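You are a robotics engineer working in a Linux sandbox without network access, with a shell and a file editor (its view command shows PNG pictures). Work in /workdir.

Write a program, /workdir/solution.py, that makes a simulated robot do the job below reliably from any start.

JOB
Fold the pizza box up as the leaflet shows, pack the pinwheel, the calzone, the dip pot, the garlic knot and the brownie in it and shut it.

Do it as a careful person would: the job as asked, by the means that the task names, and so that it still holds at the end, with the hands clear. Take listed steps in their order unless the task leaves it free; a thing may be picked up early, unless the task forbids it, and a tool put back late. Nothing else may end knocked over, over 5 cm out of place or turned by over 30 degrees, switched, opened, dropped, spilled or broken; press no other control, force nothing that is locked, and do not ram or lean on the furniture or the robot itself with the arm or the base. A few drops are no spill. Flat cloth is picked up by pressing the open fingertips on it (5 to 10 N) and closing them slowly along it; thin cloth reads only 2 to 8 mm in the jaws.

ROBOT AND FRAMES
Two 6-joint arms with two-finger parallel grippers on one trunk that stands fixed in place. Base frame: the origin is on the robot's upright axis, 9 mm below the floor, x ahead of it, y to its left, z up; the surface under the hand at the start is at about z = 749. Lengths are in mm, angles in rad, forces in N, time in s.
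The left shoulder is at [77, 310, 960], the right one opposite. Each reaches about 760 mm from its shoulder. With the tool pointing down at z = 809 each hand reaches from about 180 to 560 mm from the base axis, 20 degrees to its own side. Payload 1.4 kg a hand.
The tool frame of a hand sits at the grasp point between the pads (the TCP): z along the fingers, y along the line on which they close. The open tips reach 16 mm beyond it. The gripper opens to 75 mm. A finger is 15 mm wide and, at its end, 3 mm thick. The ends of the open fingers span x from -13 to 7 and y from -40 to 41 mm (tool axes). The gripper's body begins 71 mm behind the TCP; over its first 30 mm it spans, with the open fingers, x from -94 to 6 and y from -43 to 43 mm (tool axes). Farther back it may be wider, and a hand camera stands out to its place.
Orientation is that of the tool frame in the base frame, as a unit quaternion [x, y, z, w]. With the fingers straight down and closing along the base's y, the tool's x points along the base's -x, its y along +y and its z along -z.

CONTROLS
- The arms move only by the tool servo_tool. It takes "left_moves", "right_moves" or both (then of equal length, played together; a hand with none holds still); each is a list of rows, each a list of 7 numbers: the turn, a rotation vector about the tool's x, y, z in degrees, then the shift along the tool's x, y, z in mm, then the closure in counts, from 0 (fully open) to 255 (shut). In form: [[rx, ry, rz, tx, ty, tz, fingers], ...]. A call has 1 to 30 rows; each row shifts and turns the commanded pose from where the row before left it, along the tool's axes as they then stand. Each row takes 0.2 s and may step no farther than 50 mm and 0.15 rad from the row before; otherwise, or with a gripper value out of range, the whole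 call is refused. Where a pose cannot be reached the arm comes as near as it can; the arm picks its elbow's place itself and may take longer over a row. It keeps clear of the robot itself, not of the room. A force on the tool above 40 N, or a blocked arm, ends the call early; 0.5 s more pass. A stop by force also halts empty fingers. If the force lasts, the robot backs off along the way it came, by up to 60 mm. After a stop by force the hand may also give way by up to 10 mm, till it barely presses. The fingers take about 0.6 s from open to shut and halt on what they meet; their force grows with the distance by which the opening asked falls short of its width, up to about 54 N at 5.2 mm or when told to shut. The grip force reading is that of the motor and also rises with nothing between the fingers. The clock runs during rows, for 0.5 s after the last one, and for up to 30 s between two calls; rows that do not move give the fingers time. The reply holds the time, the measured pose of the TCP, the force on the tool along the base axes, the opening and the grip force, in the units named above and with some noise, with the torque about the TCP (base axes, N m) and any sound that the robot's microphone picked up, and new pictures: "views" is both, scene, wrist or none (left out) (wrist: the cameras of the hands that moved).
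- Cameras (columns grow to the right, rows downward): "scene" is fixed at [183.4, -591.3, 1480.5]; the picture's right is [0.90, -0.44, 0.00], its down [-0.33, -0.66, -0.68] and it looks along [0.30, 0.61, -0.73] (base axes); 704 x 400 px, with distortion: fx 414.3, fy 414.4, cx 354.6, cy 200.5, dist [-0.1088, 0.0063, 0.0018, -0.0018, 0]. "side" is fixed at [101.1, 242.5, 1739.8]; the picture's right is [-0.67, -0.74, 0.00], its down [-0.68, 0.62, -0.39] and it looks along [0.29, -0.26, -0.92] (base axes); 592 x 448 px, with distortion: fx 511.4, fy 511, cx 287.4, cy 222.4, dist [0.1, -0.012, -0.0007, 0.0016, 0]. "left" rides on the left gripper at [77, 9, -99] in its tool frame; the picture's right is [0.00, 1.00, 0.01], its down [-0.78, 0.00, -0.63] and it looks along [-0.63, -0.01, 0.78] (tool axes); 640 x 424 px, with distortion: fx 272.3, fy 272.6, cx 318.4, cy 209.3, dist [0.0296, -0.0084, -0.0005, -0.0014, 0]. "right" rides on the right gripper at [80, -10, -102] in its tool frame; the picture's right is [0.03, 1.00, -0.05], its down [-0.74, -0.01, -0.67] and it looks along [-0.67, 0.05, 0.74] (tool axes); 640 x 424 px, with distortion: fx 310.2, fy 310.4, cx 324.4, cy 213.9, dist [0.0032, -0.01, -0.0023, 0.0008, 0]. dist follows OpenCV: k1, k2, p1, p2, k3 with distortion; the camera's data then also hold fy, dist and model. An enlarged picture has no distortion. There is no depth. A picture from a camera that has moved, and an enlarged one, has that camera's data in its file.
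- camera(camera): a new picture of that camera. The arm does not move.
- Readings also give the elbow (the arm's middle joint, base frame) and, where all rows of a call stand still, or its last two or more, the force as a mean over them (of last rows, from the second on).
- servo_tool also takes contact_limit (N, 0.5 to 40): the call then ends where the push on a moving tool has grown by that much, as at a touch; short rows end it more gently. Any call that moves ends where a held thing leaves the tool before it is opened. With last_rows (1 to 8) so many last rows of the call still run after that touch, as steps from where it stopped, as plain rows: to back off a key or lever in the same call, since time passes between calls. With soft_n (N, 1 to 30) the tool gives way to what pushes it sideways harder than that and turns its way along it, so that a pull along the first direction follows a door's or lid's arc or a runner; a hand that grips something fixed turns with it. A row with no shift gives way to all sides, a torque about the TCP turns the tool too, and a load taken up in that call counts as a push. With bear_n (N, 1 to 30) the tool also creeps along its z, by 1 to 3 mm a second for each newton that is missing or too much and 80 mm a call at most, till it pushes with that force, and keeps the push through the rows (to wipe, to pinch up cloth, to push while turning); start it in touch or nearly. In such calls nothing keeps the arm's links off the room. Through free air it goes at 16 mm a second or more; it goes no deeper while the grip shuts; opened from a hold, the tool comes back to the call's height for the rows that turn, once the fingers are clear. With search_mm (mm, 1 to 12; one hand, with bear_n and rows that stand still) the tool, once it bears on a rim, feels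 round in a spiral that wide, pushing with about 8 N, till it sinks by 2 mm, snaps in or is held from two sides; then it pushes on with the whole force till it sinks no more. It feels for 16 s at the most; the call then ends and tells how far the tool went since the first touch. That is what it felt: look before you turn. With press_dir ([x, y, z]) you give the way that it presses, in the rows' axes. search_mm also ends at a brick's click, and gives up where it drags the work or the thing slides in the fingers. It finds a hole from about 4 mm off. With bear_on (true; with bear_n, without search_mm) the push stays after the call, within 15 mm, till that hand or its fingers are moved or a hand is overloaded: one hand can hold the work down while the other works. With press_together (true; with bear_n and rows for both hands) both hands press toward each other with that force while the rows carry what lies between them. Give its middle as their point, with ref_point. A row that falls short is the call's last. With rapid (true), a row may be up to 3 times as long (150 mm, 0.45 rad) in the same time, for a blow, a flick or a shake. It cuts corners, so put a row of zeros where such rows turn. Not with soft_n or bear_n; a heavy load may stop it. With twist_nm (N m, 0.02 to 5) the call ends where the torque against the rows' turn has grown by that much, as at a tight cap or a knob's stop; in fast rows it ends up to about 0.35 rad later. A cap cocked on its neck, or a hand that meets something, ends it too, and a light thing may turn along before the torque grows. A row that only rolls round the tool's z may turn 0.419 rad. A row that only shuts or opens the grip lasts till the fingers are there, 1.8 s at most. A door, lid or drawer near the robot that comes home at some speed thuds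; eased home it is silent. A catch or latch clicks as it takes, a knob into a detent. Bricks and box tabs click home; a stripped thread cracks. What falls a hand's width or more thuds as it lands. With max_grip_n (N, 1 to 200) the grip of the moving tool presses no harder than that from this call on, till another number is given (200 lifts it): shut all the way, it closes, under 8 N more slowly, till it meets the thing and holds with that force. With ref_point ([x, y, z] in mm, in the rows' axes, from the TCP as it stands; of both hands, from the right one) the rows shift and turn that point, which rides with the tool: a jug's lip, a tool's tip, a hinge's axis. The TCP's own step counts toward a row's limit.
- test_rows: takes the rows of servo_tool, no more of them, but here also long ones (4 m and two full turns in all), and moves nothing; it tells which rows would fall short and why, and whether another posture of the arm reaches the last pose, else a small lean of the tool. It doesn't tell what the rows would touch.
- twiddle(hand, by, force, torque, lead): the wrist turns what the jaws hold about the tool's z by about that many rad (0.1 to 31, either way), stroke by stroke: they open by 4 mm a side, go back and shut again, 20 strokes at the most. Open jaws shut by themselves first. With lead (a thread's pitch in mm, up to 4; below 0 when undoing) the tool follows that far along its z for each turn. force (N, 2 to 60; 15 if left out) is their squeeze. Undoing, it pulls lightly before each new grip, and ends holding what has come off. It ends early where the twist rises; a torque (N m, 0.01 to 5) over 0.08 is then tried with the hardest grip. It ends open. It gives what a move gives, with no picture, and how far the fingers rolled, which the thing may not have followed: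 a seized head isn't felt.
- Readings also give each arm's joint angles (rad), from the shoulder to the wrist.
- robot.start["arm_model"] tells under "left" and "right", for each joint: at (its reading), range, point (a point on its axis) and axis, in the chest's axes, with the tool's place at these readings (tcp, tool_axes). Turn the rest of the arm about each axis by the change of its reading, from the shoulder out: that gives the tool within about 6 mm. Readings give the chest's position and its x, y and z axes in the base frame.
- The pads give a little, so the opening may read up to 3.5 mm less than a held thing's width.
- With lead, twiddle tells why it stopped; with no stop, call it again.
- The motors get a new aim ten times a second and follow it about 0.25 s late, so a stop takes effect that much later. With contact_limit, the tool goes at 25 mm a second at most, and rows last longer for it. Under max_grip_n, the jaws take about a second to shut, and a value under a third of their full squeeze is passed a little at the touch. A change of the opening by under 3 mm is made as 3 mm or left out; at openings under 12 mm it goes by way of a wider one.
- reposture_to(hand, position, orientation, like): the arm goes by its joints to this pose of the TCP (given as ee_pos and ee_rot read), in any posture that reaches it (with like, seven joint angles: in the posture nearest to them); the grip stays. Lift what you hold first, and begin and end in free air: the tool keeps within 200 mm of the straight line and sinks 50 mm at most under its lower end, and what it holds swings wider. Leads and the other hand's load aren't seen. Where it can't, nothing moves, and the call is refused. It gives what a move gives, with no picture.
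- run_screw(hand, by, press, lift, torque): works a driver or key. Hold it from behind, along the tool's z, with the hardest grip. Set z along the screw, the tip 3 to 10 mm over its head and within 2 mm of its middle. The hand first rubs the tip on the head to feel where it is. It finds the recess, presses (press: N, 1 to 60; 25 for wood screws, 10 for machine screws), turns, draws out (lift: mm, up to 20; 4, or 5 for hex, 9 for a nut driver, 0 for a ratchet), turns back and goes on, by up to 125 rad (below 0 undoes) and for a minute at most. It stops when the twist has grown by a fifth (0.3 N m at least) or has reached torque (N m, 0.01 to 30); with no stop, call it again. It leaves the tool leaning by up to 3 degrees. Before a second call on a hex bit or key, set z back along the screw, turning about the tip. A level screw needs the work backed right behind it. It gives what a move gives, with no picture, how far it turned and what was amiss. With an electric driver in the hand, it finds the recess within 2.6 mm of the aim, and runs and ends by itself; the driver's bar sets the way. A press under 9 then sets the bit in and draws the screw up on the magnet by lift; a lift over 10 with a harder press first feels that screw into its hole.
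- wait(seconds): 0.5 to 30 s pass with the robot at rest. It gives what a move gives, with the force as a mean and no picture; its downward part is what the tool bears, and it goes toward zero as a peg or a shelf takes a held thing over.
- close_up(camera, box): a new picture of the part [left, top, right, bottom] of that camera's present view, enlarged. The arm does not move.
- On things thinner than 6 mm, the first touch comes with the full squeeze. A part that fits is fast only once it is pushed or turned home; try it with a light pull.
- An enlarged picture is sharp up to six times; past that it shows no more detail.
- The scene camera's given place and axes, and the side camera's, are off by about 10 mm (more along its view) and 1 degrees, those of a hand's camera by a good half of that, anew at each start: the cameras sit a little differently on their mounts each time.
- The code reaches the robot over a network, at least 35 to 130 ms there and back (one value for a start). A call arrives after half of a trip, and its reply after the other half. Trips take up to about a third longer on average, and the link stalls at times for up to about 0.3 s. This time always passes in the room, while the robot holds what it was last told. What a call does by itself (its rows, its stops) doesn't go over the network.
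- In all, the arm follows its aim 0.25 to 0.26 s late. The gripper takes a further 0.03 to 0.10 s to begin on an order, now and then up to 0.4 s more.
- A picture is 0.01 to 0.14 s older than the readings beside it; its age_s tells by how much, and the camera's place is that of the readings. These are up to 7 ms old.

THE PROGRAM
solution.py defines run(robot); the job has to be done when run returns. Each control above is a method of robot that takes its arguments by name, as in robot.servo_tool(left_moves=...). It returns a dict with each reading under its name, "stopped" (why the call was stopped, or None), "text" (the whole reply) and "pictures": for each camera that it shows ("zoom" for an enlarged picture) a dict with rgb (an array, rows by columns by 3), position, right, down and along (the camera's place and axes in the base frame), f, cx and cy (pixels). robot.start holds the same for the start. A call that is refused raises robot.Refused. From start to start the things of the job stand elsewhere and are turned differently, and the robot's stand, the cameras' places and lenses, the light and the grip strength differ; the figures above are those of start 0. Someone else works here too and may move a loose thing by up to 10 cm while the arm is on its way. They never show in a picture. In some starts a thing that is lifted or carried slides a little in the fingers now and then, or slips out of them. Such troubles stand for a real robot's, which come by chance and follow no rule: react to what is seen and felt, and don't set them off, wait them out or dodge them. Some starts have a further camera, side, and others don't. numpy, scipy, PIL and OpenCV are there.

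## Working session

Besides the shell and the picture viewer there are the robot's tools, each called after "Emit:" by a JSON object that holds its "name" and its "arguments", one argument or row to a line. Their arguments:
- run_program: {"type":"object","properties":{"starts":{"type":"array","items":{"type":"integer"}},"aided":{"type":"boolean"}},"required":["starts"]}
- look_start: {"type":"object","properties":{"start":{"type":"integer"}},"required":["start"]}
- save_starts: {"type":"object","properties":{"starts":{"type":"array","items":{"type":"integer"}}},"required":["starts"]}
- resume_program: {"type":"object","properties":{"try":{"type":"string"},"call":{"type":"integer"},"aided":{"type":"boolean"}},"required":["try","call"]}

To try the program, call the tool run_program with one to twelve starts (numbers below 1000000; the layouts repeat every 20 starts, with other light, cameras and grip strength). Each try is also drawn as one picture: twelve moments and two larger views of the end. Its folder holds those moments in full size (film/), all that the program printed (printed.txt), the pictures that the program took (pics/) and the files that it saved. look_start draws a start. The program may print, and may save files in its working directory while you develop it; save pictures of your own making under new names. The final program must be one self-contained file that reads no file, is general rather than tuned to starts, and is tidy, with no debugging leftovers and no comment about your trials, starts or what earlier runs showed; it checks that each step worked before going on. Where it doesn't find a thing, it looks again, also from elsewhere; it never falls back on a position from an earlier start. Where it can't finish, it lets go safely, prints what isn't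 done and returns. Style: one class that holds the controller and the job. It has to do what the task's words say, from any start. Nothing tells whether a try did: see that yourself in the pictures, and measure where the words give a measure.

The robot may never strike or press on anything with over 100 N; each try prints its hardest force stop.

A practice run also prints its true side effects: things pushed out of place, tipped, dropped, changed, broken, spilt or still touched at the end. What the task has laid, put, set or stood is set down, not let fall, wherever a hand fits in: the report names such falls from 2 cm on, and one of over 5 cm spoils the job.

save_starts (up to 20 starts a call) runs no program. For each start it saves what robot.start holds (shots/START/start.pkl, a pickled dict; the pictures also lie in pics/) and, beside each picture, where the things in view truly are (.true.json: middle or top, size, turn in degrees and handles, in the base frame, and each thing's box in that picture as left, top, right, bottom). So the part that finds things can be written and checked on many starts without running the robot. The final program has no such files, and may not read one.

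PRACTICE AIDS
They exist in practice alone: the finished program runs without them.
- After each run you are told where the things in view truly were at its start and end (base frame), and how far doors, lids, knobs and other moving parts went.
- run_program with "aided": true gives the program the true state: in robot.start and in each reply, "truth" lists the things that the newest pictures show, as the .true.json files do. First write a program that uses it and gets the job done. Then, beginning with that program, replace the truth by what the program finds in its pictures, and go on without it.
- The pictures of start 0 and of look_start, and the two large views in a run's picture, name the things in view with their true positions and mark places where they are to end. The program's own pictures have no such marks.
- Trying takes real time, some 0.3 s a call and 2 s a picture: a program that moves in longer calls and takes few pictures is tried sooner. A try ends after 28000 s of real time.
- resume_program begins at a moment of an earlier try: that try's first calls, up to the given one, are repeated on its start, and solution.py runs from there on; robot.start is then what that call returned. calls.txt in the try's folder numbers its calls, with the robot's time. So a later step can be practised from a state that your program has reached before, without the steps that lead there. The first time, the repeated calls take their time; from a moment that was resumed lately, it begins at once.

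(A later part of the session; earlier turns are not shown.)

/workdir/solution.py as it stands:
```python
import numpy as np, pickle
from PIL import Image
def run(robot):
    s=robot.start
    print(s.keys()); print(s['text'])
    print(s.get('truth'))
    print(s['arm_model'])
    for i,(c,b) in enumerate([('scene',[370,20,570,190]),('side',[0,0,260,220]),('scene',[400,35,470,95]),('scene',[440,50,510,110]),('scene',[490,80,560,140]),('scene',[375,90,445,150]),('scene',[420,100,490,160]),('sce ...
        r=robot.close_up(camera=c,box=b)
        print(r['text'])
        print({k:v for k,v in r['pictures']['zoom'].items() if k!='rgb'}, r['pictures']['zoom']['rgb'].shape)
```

View /workdir/pics/m1.png

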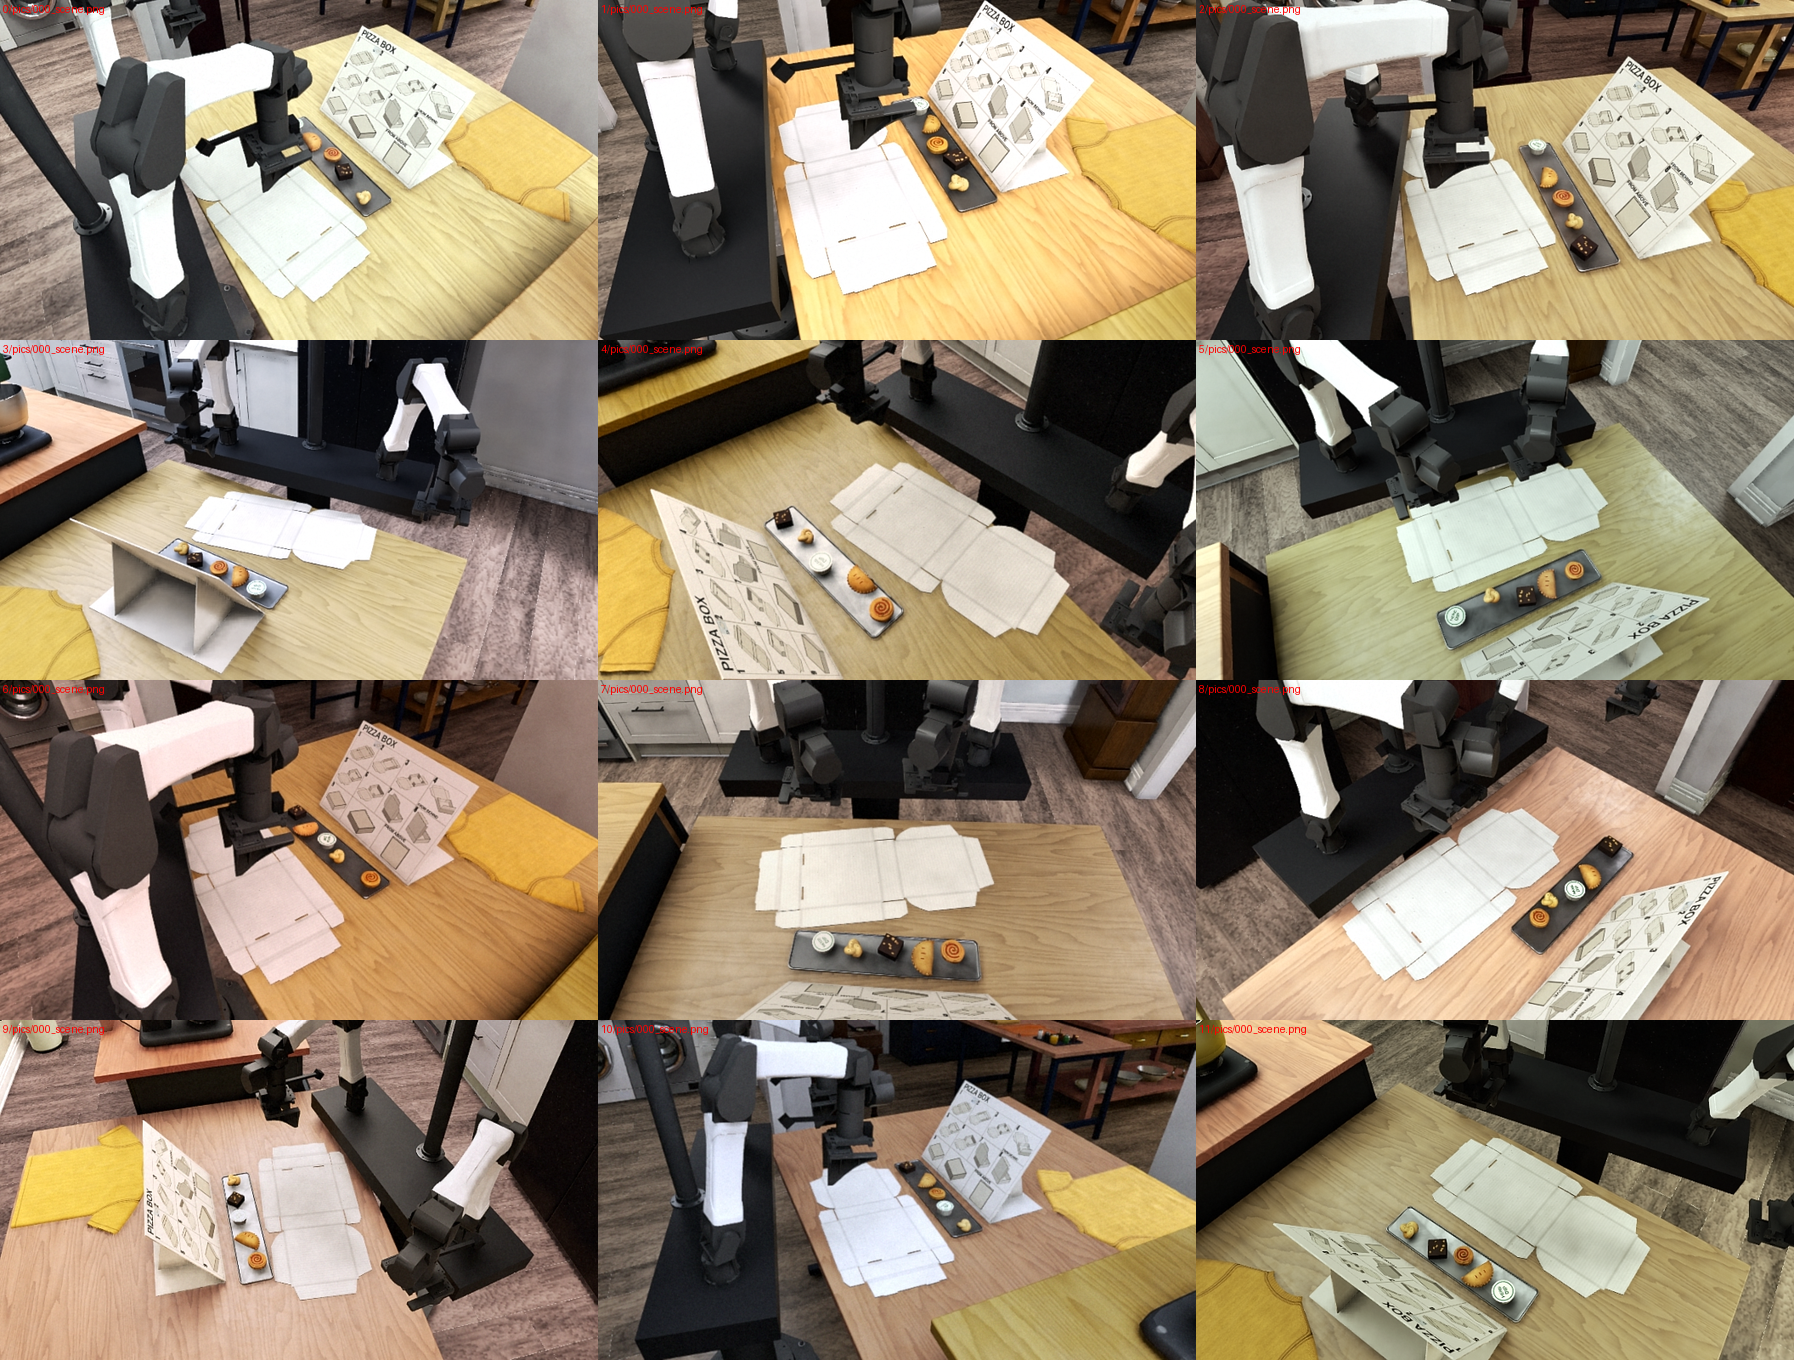

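View /workdir/pics/m2.png

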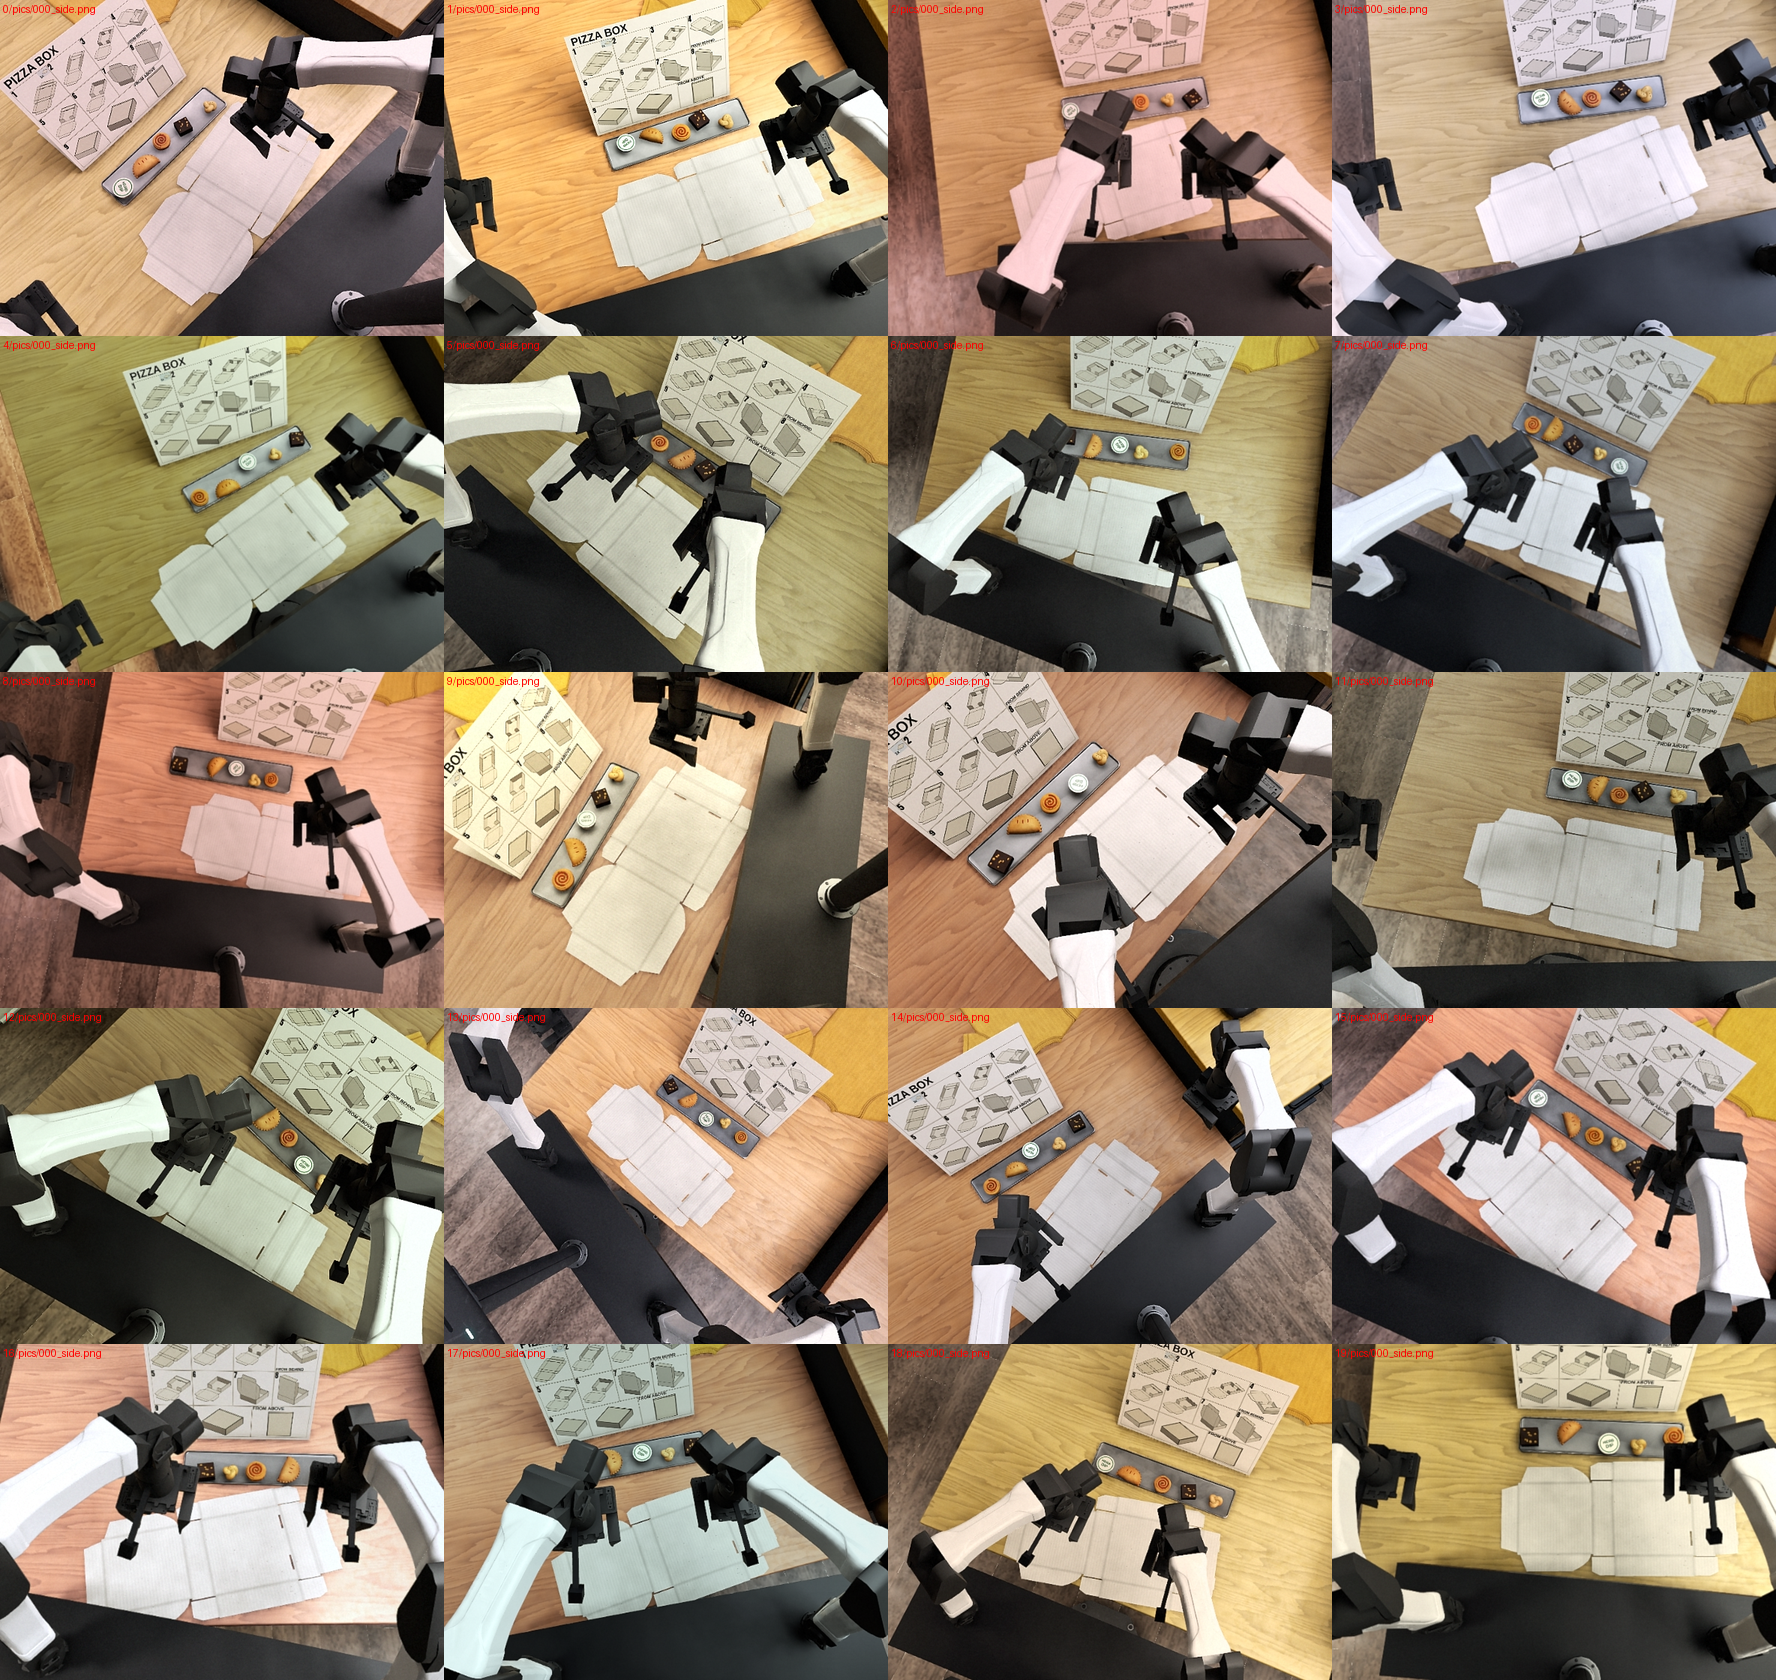

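```bash
cd /workdir; which gcc g++ cc clang; python3 --version; pip list 2>/dev/null | head -50
python3 - <<'E'
import pickle,json,glob,numpy as np
from collections import defaultdict
D=defaultdict(lambda: defaultdict(list))
for s in range(20):
    T={}
    for f in glob.glob(f'shots/{s}/pics/*.true.json'):
        for t in json.load(open(f))['things']: T[t['name']]=t
    b=T['pizza box']; c=np.array(b['centre']); a=np.radians(b['yaw'])
    for n,sg in (('pizza box lid flap',1),('pizza box lid',1),('pizza box inner wall',-1),('pizza box back wall',1)):
        if n in T:
            d=sg*(np.array(T[n]['centre'])-c); a=np.arctan2(-d[0],d[1]); break
    R=np.array([[np.cos(a),-np.sin(a),0],[np.sin(a),np.cos(a),0],[0,0,1]])
    for n,t in T.items():
        if 'pivot' in t:
            D[n]['c'].append(R.T@(t['centre']-c)); D[n]['p'].append(R.T@(t['pivot']-c)); D[n]['a'].append(R.T@t['axis']); D[n]['so'].append(t['shut_open']); D[n]['now'].append(abs(t['now']))
            if 'handles' in t: D[n]['h'].append(R.T@(t['handles'][0]-c))
np.set_printoptions(precision=1,suppress=True)
for n in sorted(D): print(n,len(D[n]['c']),{k:np.mean(v,0) for k,v in D[n].items()})
for s in range(0,20,3):
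    st=pickle.load(open(f'shots/{s}/start.pkl','rb'))
    print(s,[(k,p['rgb'].shape[:2],p['f']) for k,p in st['pictures'].items()],st['chest position'],st['chest axes'])
E
```

```text
Python 3.13.15
pizza box back wall 17 {'c': array([  0.1, 127.3,   0. ]), 'p': array([ -0.1, 101.6,   0. ]), 'a': array([ 1., -0.,  0.]), 'so': array([90.,  0.]), 'now': np.float64(0.0)}
pizza box front wall 19 {'c': array([  -0.1, -127.3,    0. ]), 'p': array([  -0. , -101.6,    0. ]), 'a': array([-1.,  0.,  0.]), 'so': array([90.,  0.]), 'now': np.float64(0.0)}
pizza box inner wall 17 {'c': array([   0. , -184.5,    0. ]), 'p': array([   0. , -159.5,    0. ]), 'a': array([-1., -0.,  0.]), 'so': array([90.,  0.]), 'now': np.float64(0.0), 'h': array([  -0.1, -201.7,    0. ])}
pizza box left back ear 11 {'c': array([-121.9,  126.7,    0. ]), 'p': array([-122.7,   98.2,    0. ]), 'a': array([ 1., -0.,  0.]), 'so': array([90.,  0.]), 'now': np.float64(0.0), 'h': array([-111.9,  148.7,    0. ])}
pizza box left front ear 17 {'c': array([-122.2, -127.5,    0. ]), 'p': array([-122.8,  -98.1,    0. ]), 'a': array([-1.,  0.,  0.]), 'so': array([90.,  0.]), 'now': np.float64(0.0), 'h': array([-111.9, -150.2,    0. ])}
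pizza box left lid wing 8 {'c': array([-112.2,  252.9,    0. ]), 'p': array([-92. , 249.2,   0. ]), 'a': array([-0.,  1.,  0.]), 'so': array([90.,  0.]), 'now': np.float64(0.0), 'h': array([-127. ,  264.6,    0. ])}
pizza box left side 16 {'c': array([-122.3,   -0. ,    0. ]), 'p': array([-96.6,   0. ,   0. ]), 'a': array([0., 1., 0.]), 'so': array([90.,  0.]), 'now': np.float64(0.0)}
pizza box lid 12 {'c': array([  0.1, 249.4,   0. ]), 'p': array([  0.1, 152.6,   0. ]), 'a': array([ 1., -0.,  0.]), 'so': array([90.,  0.]), 'now': np.float64(0.0)}
pizza box lid flap 8 {'c': array([  0. , 366.6,   0. ]), 'p': array([  0. , 345.5,   0. ]), 'a': array([ 1., -0.,  0.]), 'so': array([90.,  0.]), 'now': np.float64(0.0), 'h': array([  0.2, 380.6,   0. ])}
pizza box right back ear 9 {'c': array([122. , 126.8,   0. ]), 'p': array([122.7,  98.1,   0. ]), 'a': array([ 1., -0.,  0.]), 'so': array([90.,  0.]), 'now': np.float64(0.0), 'h': array([118.1, 148.8,   0. ])}
pizza box right front ear 12 {'c': array([ 122.1, -127.6,    0. ]), 'p': array([122.9, -98.2,   0. ]), 'a': array([-1.,  0.,  0.]), 'so': array([90.,  0.]), 'now': np.float64(0.0), 'h': array([ 117.7, -150. ,    0. ])}
pizza box right lid wing 6 {'c': array([112.4, 252.9,   0. ]), 'p': array([ 92.1, 249.4,   0. ]), 'a': array([ 0., -1.,  0.]), 'so': array([90.,  0.]), 'now': np.float64(0.0), 'h': array([127.2, 264.3,   0. ])}
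pizza box right side 9 {'c': array([122.1,  -0.1,   0. ]), 'p': array([96.5,  0. ,  0. ]), 'a': array([-0., -1.,  0.]), 'so': array([90.,  0.]), 'now': np.float64(0.0)}
pizza box wall top 18 {'c': array([  -0. , -156.2,    0. ]), 'p': array([  -0.1, -152.6,    0. ]), 'a': array([-1.,  0.,  0.]), 'so': array([90.,  0.]), 'now': np.float64(0.0)}
0 [('scene', (400, 704), 414.3), ('right', (424, 640), 310.2), ('left', (424, 640), 272.3), ('side', (448, 592), 511.4)] [0.1, -0.0, 960.1] [[1.0, -0.0004, 0.0], [0.0004, 1.0, 0.0], [0.0, 0.0, 1.0]]
3 [('scene', (400, 704), 499.6), ('right', (424, 640), 280.3), ('left', (424, 640), 287.3), ('side', (448, 592), 516.8)] [-0.1, -0.0, 960.0] [[1.0, 0.0, 0.0], [0.0, 1.0, 0.0], [0.0, 0.0, 1.0]]
6 [('scene', (400, 704), 396.1), ('right', (424, 640), 245.0), ('left', (424, 640), 273.6), ('side', (448, 592), 423.8)] [-0.0, -0.0, 960.0] [[1.0, 0.0, 0.0], [0.0, 1.0, 0.0], [0.0, 0.0, 1.0]]
9 [('scene', (400, 704), 535.6), ('right', (424, 640), 310.6), ('left', (424, 640), 305.7), ('side', (448, 592), 548.8)] [0.1, 0.1, 960.0] [[1.0, 0.0, 0.0], [0.0, 1.0, 0.0], [0.0, 0.0, 1.0]]
12 [('scene', (400, 704), 421.6), ('right', (424, 640), 278.8), ('left', (424, 640), 250.3), ('side', (448, 592), 507.9)] [0.0, -0.1, 960.0] [[1.0, 0.0, 0.0], [0.0, 1.0, 0.0], [0.0, 0.0, 1.0]]
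15 [('scene', (400, 704), 436.4), ('right', (424, 640), 247.7), ('left', (424, 640), 264.4), ('side', (448, 592), 475.6)] [-0.0, 0.0, 959.9] [[1.0, 0.0, 0.0], [0.0, 1.0, 0.0], [0.0, 0.0, 1.0]]
18 [('scene', (400, 704), 403.4), ('right', (424, 640), 278.0), ('left', (424, 640), 325.0), ('side', (448, 592), 620.1)] [-0.0, 0.1, 959.8] [[1.0, 0.0, 0.0], [0.0, 1.0, 0.0], [0.0, 0.0, 1.0]]which: no gcc in (/usr/local/sbin:/usr/local/bin:/usr/sbin:/usr/bin:/sbin:/bin)
which: no g++ in (/usr/local/sbin:/usr/local/bin:/usr/sbin:/usr/bin:/sbin:/bin)
which: no cc in (/usr/local/sbin:/usr/local/bin:/usr/sbin:/usr/bin:/sbin:/bin)
which: no clang in (/usr/local/sbin:/usr/local/bin:/usr/sbin:/usr/bin:/sbin:/bin)
```

Emit:
{"name": "save_starts", "arguments": {
  "starts": [20,21,22,23,24,25,26,27,28,29,30,31,32,33,34,35,36,37,38,39]
}}

```text
shots/20: start.pkl, pics/000_scene.true.json, pics/000_right.true.json, pics/000_left.true.json, pics/000_side.true.json
shots/21: start.pkl, pics/000_scene.true.json, pics/000_right.true.json, pics/000_left.true.json, pics/000_side.true.json
shots/22: start.pkl, pics/000_scene.true.json, pics/000_right.true.json, pics/000_left.true.json, pics/000_side.true.json
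shots/23: start.pkl, pics/000_scene.true.json, pics/000_right.true.json, pics/000_left.true.json, pics/000_side.true.json
shots/24: start.pkl, pics/000_scene.true.json, pics/000_right.true.json, pics/000_left.true.json, pics/000_side.true.json
shots/25: start.pkl, pics/000_scene.true.json, pics/000_right.true.json, pics/000_left.true.json, pics/000_side.true.json
shots/26: start.pkl, pics/000_scene.true.json, pics/000_right.true.json, pics/000_left.true.json, pics/000_side.true.json
shots/27: start.pkl, pics/000_scene.true.json, pics/000_right.true.json, pics/000_left.true.json, pics/000_side.true.json
shots/28: start.pkl, pics/000_scene.true.json, pics/000_right.true.json, pics/000_left.true.json, pics/000_side.true.json
shots/29: start.pkl, pics/000_scene.true.json, pics/000_right.true.json, pics/000_left.true.json, pics/000_side.true.json
shots/30: start.pkl, pics/000_scene.true.json, pics/000_right.true.json, pics/000_left.true.json, pics/000_side.true.json
shots/31: start.pkl, pics/000_scene.true.json, pics/000_right.true.json, pics/000_left.true.json, pics/000_side.true.json
shots/32: start.pkl, pics/000_scene.true.json, pics/000_right.true.json, pics/000_left.true.json, pics/000_side.true.json
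shots/33: start.pkl, pics/000_scene.true.json, pics/000_right.true.json, pics/000_left.true.json, pics/000_side.true.json
shots/34: start.pkl, pics/000_scene.true.json, pics/000_right.true.json, pics/000_left.true.json, pics/000_side.true.json
shots/35: start.pkl, pics/000_scene.true.json, pics/000_right.true.json, pics/000_left.true.json, pics/000_side.true.json
shots/36: start.pkl, pics/000_scene.true.json, pics/000_right.true.json, pics/000_left.true.json, pics/000_side.true.json
shots/37: start.pkl, pics/000_scene.true.json, pics/000_right.true.json, pics/000_left.true.json, pics/000_side.true.json
shots/38: start.pkl, pics/000_scene.true.json, pics/000_right.true.json, pics/000_left.true.json, pics/000_side.true.json
shots/39: start.pkl, pics/000_scene.true.json, pics/000_right.true.json, pics/000_left.true.json, pics/000_side.true.json
```

```bash
mkdir -p /workdir/dev && cd /workdir/dev && cat > kin.py <<'E'
import numpy as np
from scipy.spatial.transform import Rotation as Rot
SIDE={'left':1.0,'right':-1.0}
def rx(a):
    c,s=np.cos(a),np.sin(a); return np.array([[1,0,0],[0,c,-s],[0,s,c]])
def ry(a):
    c,s=np.cos(a),np.sin(a); return np.array([[c,0,s],[0,1,0],[-s,0,c]])
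def rz(a):
    c,s=np.cos(a),np.sin(a); return np.array([[c,-s,0],[s,c,0],[0,0,1]])
def q6(h,j):
    s=SIDE[h]
    return np.array([-s*j[0],j[1],j[3],j[4],-s*(j[5]-np.pi/2),-s*j[6]])
def fk(h,q):
    R=rz(q[0]); p=np.array([60,300*SIDE[h],960.])+R@[20,0,0]
    R=R@ry(q[1]); p=p+R@[0,0,264]
    R=R@ry(q[2]); p=p+R@[-60,0,245]
    R=R@ry(q[3]); p=p+R@[0,0,74]
    R=R@rx(q[4])@rz(q[5]); p=p+R@[44,0,166.3]
    return p,R
def ik(h,p,R):
    w=p-R@[44,0,166.3]-[60,300*SIDE[h],960.]
    q0=np.arctan2(w[1],w[0]); M=rz(-q0)@R
    q4=-np.arcsin(np.clip(M[1,2],-1,1)); pit=np.arctan2(M[0,2],M[2,2])%(2*np.pi); q5=np.arctan2(M[1,0],M[1,1])
    r=np.hypot(w[0],w[1])-20-74*np.sin(pit); z=w[2]-74*np.cos(pit)
    L=np.hypot(60,245); c=(r*r+z*z-264**2-L*L)/(2*264*L)
    e=np.arccos(np.clip(c,-1,1))
    q1=np.arctan2(r,z)-np.arctan2(L*np.sin(e),264+L*np.cos(e)); q2=e+np.arctan2(60,245)
    return np.array([q0,q1,q2,pit-q1-q2,q4,q5])
def margin(h,q):
    return min(2.5-abs(q[0]),q[1]+1.5,2.05-q[1],q[2]-0.45,3.05-q[2],1.535-abs(q[3]),1.535-abs(q[4]),2.059-abs(q[5]))
DOWN=np.diag([-1.,1,-1])
E
python3 - <<'E'
import pickle
from kin import *
np.set_printoptions(precision=2,suppress=True)
for s in range(8):
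    st=pickle.load(open(f'../shots/{s}/start.pkl','rb'))
    for h in SIDE:
        q=q6(h,st['arm_model'][h]['at']); p,R=fk(h,q)
        Rr=Rot.from_quat(st[h+'_ee_rot']).as_matrix()
        print(h,p-st[h+'_ee_pos'],np.degrees(Rot.from_matrix(R@Rr.T).as_rotvec()),(ik(h,p,R)-q), st[h+'_ee_rot'], Rr.T@(st['pictures'][h]['position']-st[h+'_ee_pos']),Rr.T@st['pictures'][h]['along'])
print({k:v for k,v in st['pictures']['left'].items() if k!='rgb'})
E
```

```text
left [-0.05  0.04  0.11] [-0.03 -0.01  0.06] [ 0.  0. -0. -0. -0.  0.] [-0.007, 1.0, 0.001, -0.005] [ 76.17   8.36 -97.73] [-0.63 -0.01  0.78]
right [-0.14  0.34  0.01] [-0.06  0.08  0.01] [-0.  0.  0. -0.  0. -0.] [-0.008, 1.0, 0.009, 0.002] [  79.77   -9.59 -102.02] [-0.67  0.05  0.74]
left [ 0.02  0.16 -0.01] [-0.   -0.05  0.05] [ 0. -0.  0. -0.  0. -0.] [-0.007, 1.0, 0.013, 0.007] [ 81.3    4.28 -97.98] [-0.57 -0.09  0.82]
right [-0.01 -0.16  0.09] [-0.02 -0.01 -0.02] [-0.  0. -0.  0.  0. -0.] [-0.005, 1.0, 0.003, 0.002] [ 77.4   -8.93 -98.87] [-0.55  0.05  0.84]
left [ 0.12 -0.15  0.04] [-0.06  0.02 -0.  ] [ 0. -0.  0. -0.  0.  0.] [0.003, 1.0, -0.011, 0.0] [  85.36    8.33 -102.91] [-0.67 -0.03  0.74]
right [-0.03 -0.04 -0.23] [-0.01  0.07 -0.09] [ 0.  0.  0. -0.  0.  0.] [-0.011, 1.0, 0.005, 0.008] [  78.78   -6.95 -100.96] [-0.66  0.07  0.75]
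left [-0.05  0.17  0.05] [ 0.03 -0.08 -0.04] [-0.  0. -0.  0.  0.  0.] [-0.009, 1.0, 0.011, 0.003] [  87.07    2.83 -102.9 ] [-0.63 -0.03  0.78]
right [-0.05 -0.09  0.11] [-0.1   0.02 -0.01] [-0. -0.  0. -0.  0. -0.] [-0.004, 1.0, 0.011, 0.003] [  85.84   -5.06 -102.76] [-0.58  0.1   0.81]
left [-0.02 -0.11 -0.04] [ 0.03  0.02 -0.05] [ 0. -0.  0.  0.  0.  0.] [-0.009, 1.0, 0.012, 0.008] [  81.7     4.95 -103.25] [-0.54 -0.05  0.84]
right [-0.03  0.11  0.09] [-0.05 -0.03  0.09] [-0.  0. -0.  0. -0. -0.] [-0.004, 1.0, 0.004, 0.004] [ 77.74  -3.28 -99.86] [-0.59  0.12  0.8 ]
left [-0.16  0.07  0.04] [-0.04  0.05  0.11] [-0. -0.  0.  0. -0. -0.] [0.004, 1.0, -0.012, 0.003] [ 82.44   2.27 -99.09] [-0.61  0.    0.79]
right [-0.1   0.14 -0.06] [-0.04 -0.04  0.02] [ 0.  0. -0.  0.  0.  0.] [-0.007, 1.0, 0.009, 0.0] [  87.48  -11.23 -102.63] [-0.55  0.12  0.83]
left [ 0.09 -0.23  0.12] [-0.01 -0.01 -0.02] [ 0. -0.  0.  0. -0.  0.] [0.005, 1.0, 0.007, 0.008] [  83.27    1.29 -103.03] [-0.56 -0.04  0.83]
right [-0.1   0.1  -0.03] [-0.07  0.03  0.  ] [ 0.  0. -0.  0. -0. -0.] [-0.008, 1.0, 0.011, 0.0] [ 74.73  -6.43 -98.88] [-0.66  0.08  0.75]
left [-0.09 -0.04  0.07] [ 0.05 -0.01  0.01] [ 0.  0. -0.  0. -0.  0.] [0.007, 1.0, -0.014, 0.001] [  83.85    2.07 -102.08] [-0.66  0.    0.75]
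right [ 0.1  -0.09  0.07] [-0.12 -0.08 -0.02] [ 0. -0.  0. -0. -0.  0.] [-0.007, 1.0, 0.012, 0.001] [  77.77  -10.28 -101.64] [-0.63 -0.    0.78]
{'position': array([ 222.4,  134. , 1073.6]), 'right': array([ 0.  ,  1.  , -0.04]), 'down': array([0.75, 0.02, 0.66]), 'along': array([ 0.66, -0.03, -0.75]), 'f': 250.7, 'cx': 301.5, 'cy': 209.5, 'fy': 251.1, 'dist': array([ 0.05, -0.01,  0.  , -0.  ,  0.  ]), 'model': 'radial', 'age_s': 0.019}
```

```bash
cd /workdir/dev && cat > ctl.py <<'E'
import pickle, time
np.set_printoptions(precision=1,suppress=True,linewidth=200)
class Ctl:
    def __init__(s,robot):
        s.r=robot; s.last=robot.start; s.n=0; s.log=[]
        s.cmd={h:s.meas(h) for h in SIDE}; s.grip={h:0 for h in SIDE}
        s.fixed={k:{a:b for a,b in v.items() if a!='rgb'} for k,v in robot.start['pictures'].items()}
    def meas(s,h): return np.array(s.last[h+'_ee_pos']),Rot.from_quat(s.last[h+'_ee_rot']).as_matrix()
    def rec(s,r,tag):
        s.n+=1
        d={k:v for k,v in r.items() if k!='pictures'}; d['n']=s.n; d['tag']=tag; d['cmd']=dict(s.cmd); d['grip']=dict(s.grip)
        d['pictures']={k:{a:b for a,b in v.items() if a!='rgb'} for k,v in r.get('pictures',{}).items()}
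        s.log.append(d); return r
    def save(s): pickle.dump(s.log,open('log.pkl','wb'))
    def rows(s,h,way,step,astep):
        p,R=s.cmd[h]; out=[]
        for p1,R1 in way:
            p1=np.array(p1,float); rv=Rot.from_matrix(R.T@R1).as_rotvec()
            n=max(1,int(np.ceil(max(np.linalg.norm(p1-p)/step,np.linalg.norm(rv)/astep))))
            out+=[(p+(p1-p)*k/n,R@Rot.from_rotvec(rv*k/n).as_matrix()) for k in range(1,n+1)]
            p,R=p1,R1
        return out
    def go(s,step=35,astep=0.13,still=0,tag='',**kw):
        P={h:s.rows(h,kw.pop(h),step,astep) for h in SIDE if h in kw}
        n=max(len(v) for v in P.values())+still
        for h in P: P[h]+=[P[h][-1]]*(n-len(P[h]))
        for i in range(0,n,30):
            a={}
            for h in P:
                L=[]
                for p1,R1 in P[h][i:i+30]:
                    p,R=s.cmd[h]
                    L.append([*map(float,np.degrees(Rot.from_matrix(R.T@R1).as_rotvec())),*map(float,R.T@(p1-p)),s.grip[h]]); s.cmd[h]=(p1,R1)
                a[h+'_moves']=L
            k=dict(kw)
            if i+30<n: k.pop('views',None)
            t=time.time(); r=s.last=s.rec(s.r.servo_tool(**a,**k),tag)
            for h in P:
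                p,R=s.meas(h)
                print(s.n,tag,'t',r['clock'],'real %.1f'%(time.time()-t),h,'at',p,'err',p-s.cmd[h][0],np.degrees(Rot.from_matrix(R@s.cmd[h][1].T).as_rotvec()),'dq',np.degrees(q6(h,r[h+'_joint angles'])-ik(h,*s.cmd[h])),'F',r[h+'_contact_force'],r['stopped'] or '')
            if r['stopped']: print(r['text']); break
        return r
    def zoom(s,cam,p,w):
        c=s.fixed[cam]; d=np.array(p)-c['position']; z=d@c['along']; x=d@c['right']/z; y=d@c['down']/z; k=1+c['dist'][0]*(x*x+y*y)
        u=c['cx']+c['f']*x*k; v=c['cy']+c['f']*y*k; r=c['f']*w/z/2
        W,H=(704,400) if cam=='scene' else (592,448)
        try: return s.rec(s.r.close_up(camera=cam,box=[int(max(0,u-r)),int(max(0,v-r)),int(min(W,u+r)),int(min(H,v+r))]),cam)
        except s.r.Refused as e: print('refused',e)
    def cam(s,c): return s.rec(s.r.camera(camera=c),c)
E
cat > e1.py <<'E'
def run(robot):
    c=Ctl(robot); rad=np.radians
    T={t['name']:t for t in robot.start['truth']}; b=T['pizza box']; C=np.array(b['centre']); B=rz(rad(b['yaw']))
    c.go(left=[([250,520,1000],DOWN)],right=[([250,-560,1000],rz(-0.6)@DOWN)])
    print(c.last['text'])
    c.go(left=[c.cmd['left']],right=[c.cmd['right']])
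    c.go(left=[c.cmd['left']],right=[c.cmd['right']])
    t=time.time(); r=c.cam('side'); print(r.keys(),r['text'],time.time()-t); c.cam('scene')
    for y in (-140,0,140,310):
        for x in (-80,80): c.zoom('side',C+B@[x,y,0],220)
    rng=np.random.default_rng(0)
    for h in ('right','left'):
        k=0
        while k<14:
            p=C+B@[rng.uniform(-130,130),rng.uniform(-200,300),rng.uniform(50,160)]
            R=rz(rng.uniform(-1.6,1.6))@rx(rng.uniform(-.4,.4))@ry(rng.uniform(-.4,.2))@DOWN
            if margin(h,ik(h,p,R))<0.05: continue
            hit=p+R@[80,0,-100]; a=R@[-.62,0,.78]; hit=B.T@(hit+a*(C[2]-hit[2])/a[2]-C)
            if abs(hit[0])>170 or not -230<hit[1]<400: continue
            way=[(c.cmd[h][0]*[1,1,0]+[0,0,900],c.cmd[h][1]),(p*[1,1,0]+[0,0,900],R),(p,R)]
            if min(margin(h,ik(h,*w)) for w in c.rows(h,way,35,.13))<0.02: continue
            c.grip[h]=255 if k%2 else 0
            c.go(**{h:way},still=2,views='wrist',tag='cal'); k+=1
            if k<7:
                c.zoom('scene',p-R[:,2]*40,230); c.zoom('side',p-R[:,2]*40,230)
        c.go(**{h:[([250,520*SIDE[h],1000],DOWN)]})
    c.save()
E
cat kin.py ctl.py e1.py > ../solution.py
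```

```text
(no output)
```

Emit:
{"name": "run_program", "arguments": {
  "starts": [7],
  "aided": true
}}

```text
start 7: the program ran to its end; ended at 135 s after 67 calls; force stops 0; side effects: none; picture: runs/004_start7/film.png
truly, at the start (base frame, mm): pizza box middle [386.0, -83.0, 740.0], turned 7.0 degrees; pinwheel middle [600.0, 184.0, 751.0], turned -176.0 degrees; pizza box inside top [386.0, -82.0, 741.0], turned 7.0 degrees; calzone middle [612.0, 118.0, 755.0], turned 172.0 degrees; dip pot middle [587.0, -102.0, 753.0], turned -140.0 degrees; garlic knot middle [599.0, -34.0, 755.0], turned -100.0 degrees; brownie middle [594.0, 47.0, 754.0], turned 64.0 degrees; pizza box left side middle [265.0, -99.0, 740.0], turned to 0.0 degrees (shut 90.0, open 0.0); pizza box left front ear middle [281.0, -225.0, 740.0], turned to -0.0 degrees (shut 90.0, open 0.0); pizza box lid middle [355.0, 164.0, 740.0], turned to 0.0 degrees (shut 90.0, open 0.0); pizza box left lid wing middle [243.0, 153.0, 740.0], turned to 0.0 degrees (shut 90.0, open 0.0); pizza box front wall middle [402.0, -210.0, 740.0], turned to -0.0 degrees (shut 90.0, open 0.0); pizza box back wall middle [370.0, 43.0, 740.0], turned to -0.0 degrees (shut 90.0, open 0.0); pizza box wall top middle [406.0, -238.0, 740.0], turned to -0.0 degrees (shut 90.0, open 0.0); pizza box left back ear middle [249.0, 27.0, 740.0], turned to 0.0 degrees (shut 90.0, open 0.0); pizza box inner wall middle [409.0, -267.0, 740.0], turned to 0.0 degrees (shut 90.0, open 0.0)
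truly, at the end (base frame, mm): pizza box middle [386.0, -83.0, 740.0], turned 7.0 degrees; pinwheel middle [600.0, 184.0, 751.0], turned -176.0 degrees; pizza box inside top [386.0, -82.0, 741.0], turned 7.0 degrees; calzone middle [612.0, 118.0, 755.0], turned 172.0 degrees; dip pot middle [587.0, -102.0, 753.0], turned -140.0 degrees; garlic knot middle [599.0, -34.0, 755.0], turned -100.0 degrees; brownie middle [594.0, 47.0, 754.0], turned 64.0 degrees; dinner fork middle [394.0, -607.0, 711.0], turned 0.0 degrees; dinner fork middle [393.0, -661.0, 711.0], turned 0.0 degrees; pizza box lid flap middle [340.0, 280.0, 740.0], turned to 0.0 degrees (shut 90.0, open 0.0); dinner fork middle [393.0, -715.0, 711.0], turned -1.0 degrees; pizza box left front ear middle [281.0, -225.0, 740.0], turned to -0.0 degrees (shut 90.0, open 0.0); pizza box inner wall middle [409.0, -267.0, 740.0], turned to 0.0 degrees (shut 90.0, open 0.0); pizza box wall top middle [406.0, -238.0, 740.0], turned to -0.0 degrees (shut 90.0, open 0.0); dinner fork middle [392.0, -769.0, 711.0], turned 0.0 degrees; pizza box front wall middle [402.0, -210.0, 740.0], turned to -0.0 degrees (shut 90.0, open 0.0)
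truly, parts that move: pizza box left side turns from 90 (shut) to 0 (open) degrees: 0 at the start, 0 to 0 on the way, 0 at the end; pizza box left front ear turns from 90 (shut) to 0 (open) degrees: -0 at the start, -0 to -0 on the way, -0 at the end; pizza box lid turns from 90 (shut) to 0 (open) degrees: 0 at the start, 0 to 0 on the way, 0 at the end; pizza box left lid wing turns from 90 (shut) to 0 (open) degrees: 0 at the start, 0 to 0 on the way, 0 at the end; pizza box front wall turns from 90 (shut) to 0 (open) degrees: -0 at the start, -0 to -0 on the way, -0 at the end; pizza box back wall turns from 90 (shut) to 0 (open) degrees: -0 at the start, -0 to -0 on the way, -0 at the end; pizza box wall top turns from 90 (shut) to 0 (open) degrees: -0 at the start, -0 to -0 on the way, -0 at the end; pizza box left back ear turns from 90 (shut) to 0 (open) degrees: 0 at the start, 0 to 0 on the way, 0 at the end
-0.4  1.4  1.1  0.5] F [-0.2, 0.9, 1.8] 
39 cal t 69.0 real 3.7 right at [ 415.9 -231.1  890.3] err [ 4.9  5.5 -7.7] [0.9 0.1 1. ] dq [ 0.4  1.3 -0.6 -1.2 -0.8 -0.9] F [8.2, 4.0, -0.7] 
40  t 71.7 real 2.3 right at [ 250.3 -523.9 1003.7] err [ 0.3 -3.9  3.7] [-3.  -0.7 -1.5] dq [ 0.3 -1.5  0.9 -1.9  1.7  1.8] F [-4.7, 4.3, -3.9] 
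41 cal t 76.5 real 4.6 left at [392.1  16.5 901.4] err [-1.6 -3.3  5.5] [-2.  -0.2  0.9] dq [ 0.1 -1.6  1.3 -1.1  1.2 -0.8] F [-10.2, 8.9, -1.7] 
44 cal t 82.0 real 5.1 left at [ 302.4 -101.2  807.3] err [-1.  -2.1 10.4] [-0.4  1.  -0.8] dq [ 0.3 -1.  -1.1  2.   1.4  0.7] F [1.2, 0.4, 1.5] 
47 cal t 85.3 real 3.0 left at [271.3  -6.3 817.2] err [1.3 0.9 5.5] [ 0.5 -1.2 -0.6] dq [-0.3 -1.  -0.3  0.9 -1.2  0.3] F [-0.8, 0.3, 2.5] 
50 cal t 89.2 real 3.8 left at [265.3 181.4 880.6] err [-4.6 -5.   2.5] [-0.9  0.9  0.8] dq [-0.4 -0.  -0.6  1.3  1.3 -1.2] F [1.6, -4.1, 1.3] 
53 cal t 93.4 real 3.8 left at [393.8 176.5 803.7] err [-0.9 -0.3  6.5] [ 0.9 -0.6 -0.9] dq [-0.6 -1.2 -0.   0.9 -1.   0.5] F [-0.1, 0.0, 2.8] 
56 cal t 99.4 real 5.6 left at [354.1 -75.7 863.2] err [ 4.7  3.  13.6] [ 0.5 -1.   1.7] dq [ 0.2 -1.1 -1.2  1.9 -1.4 -0.9] F [-0.4, -0.1, 1.6] 
59 cal t 102.6 real 3.1 left at [376.6 123.5 890.6] err [ 7.5  0.4 -9.1] [ 0.9 -0.8 -0.5] dq [ 0.   1.7 -0.5 -1.4 -1.   0.7] F [8.4, -3.1, -0.6] 
60 cal t 106.1 real 3.6 left at [445.1 -59.  870.2] err [-3.8 -3.5 15.5] [-1.5  0.3  0.6] dq [-0.2 -1.3 -1.   1.5  1.  -1.1] F [-0.4, 0.7, 3.2] 
61 cal t 109.7 real 4.2 left at [277.7 135.1 858.9] err [-0.3 -1.8  6.8] [-0.8  0.8 -0.4] dq [ 0.3 -1.  -0.9  1.5  1.2  0.7] F [0.1, 0.9, 3.3] 
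62 cal t 113.2 real 3.6 left at [451.4   4.5 824.8] err [ 0.3  0.5 10.3] [ 0.6 -1.3 -0.6] dq [-0.3 -1.6  0.2  0.6 -1.2  0.6] F [1.1, -1.5, 2.3] 
63 cal t 117.2 real 4.0 left at [318.4 205.2 889.7] err [-4.2 -2.3 -1.9] [-0.5  1.9  1. ] dq [ 0.1  1.  -0.9  1.3  1.2 -1. ] F [3.7, -3.2, 0.8] 
64 cal t 121.9 real 4.4 left at [292.7  79.7 866.1] err [-3.  -1.9  5.3] [-0.5  0.6 -0.7] dq [-0.  -0.7 -0.5  1.3  1.   0.4] F [0.6, 0.7, 2.7] 
65 cal t 126.9 real 5.0 left at [389.6 -72.4 807.7] err [ 0.1 -3.3 13.2] [-1.8  0.5  0.9] dq [ 0.3 -1.4 -0.9  1.6  1.3 -1.2] F [0.6, 0.2, 2.6] 
66 cal t 131.7 real 4.5 left at [408.  103.5 812.3] err [-0.4  2.2 10.2] [ 0.8 -0.9 -0.6] dq [-0.2 -1.7  0.1  1.2 -1.1  0.5] F [0.4, -0.1, 1.7] 
67  t 135.2 real 3.1 left at [248.5 519.9 999.7] err [-1.5 -0.1 -0.3] [ 1.5 -1.4  2.2] dq [ 0.3 -1.9  2.1 -2.2 -0.2 -1.9] F [-3.9, -5.4, -3.9]
```

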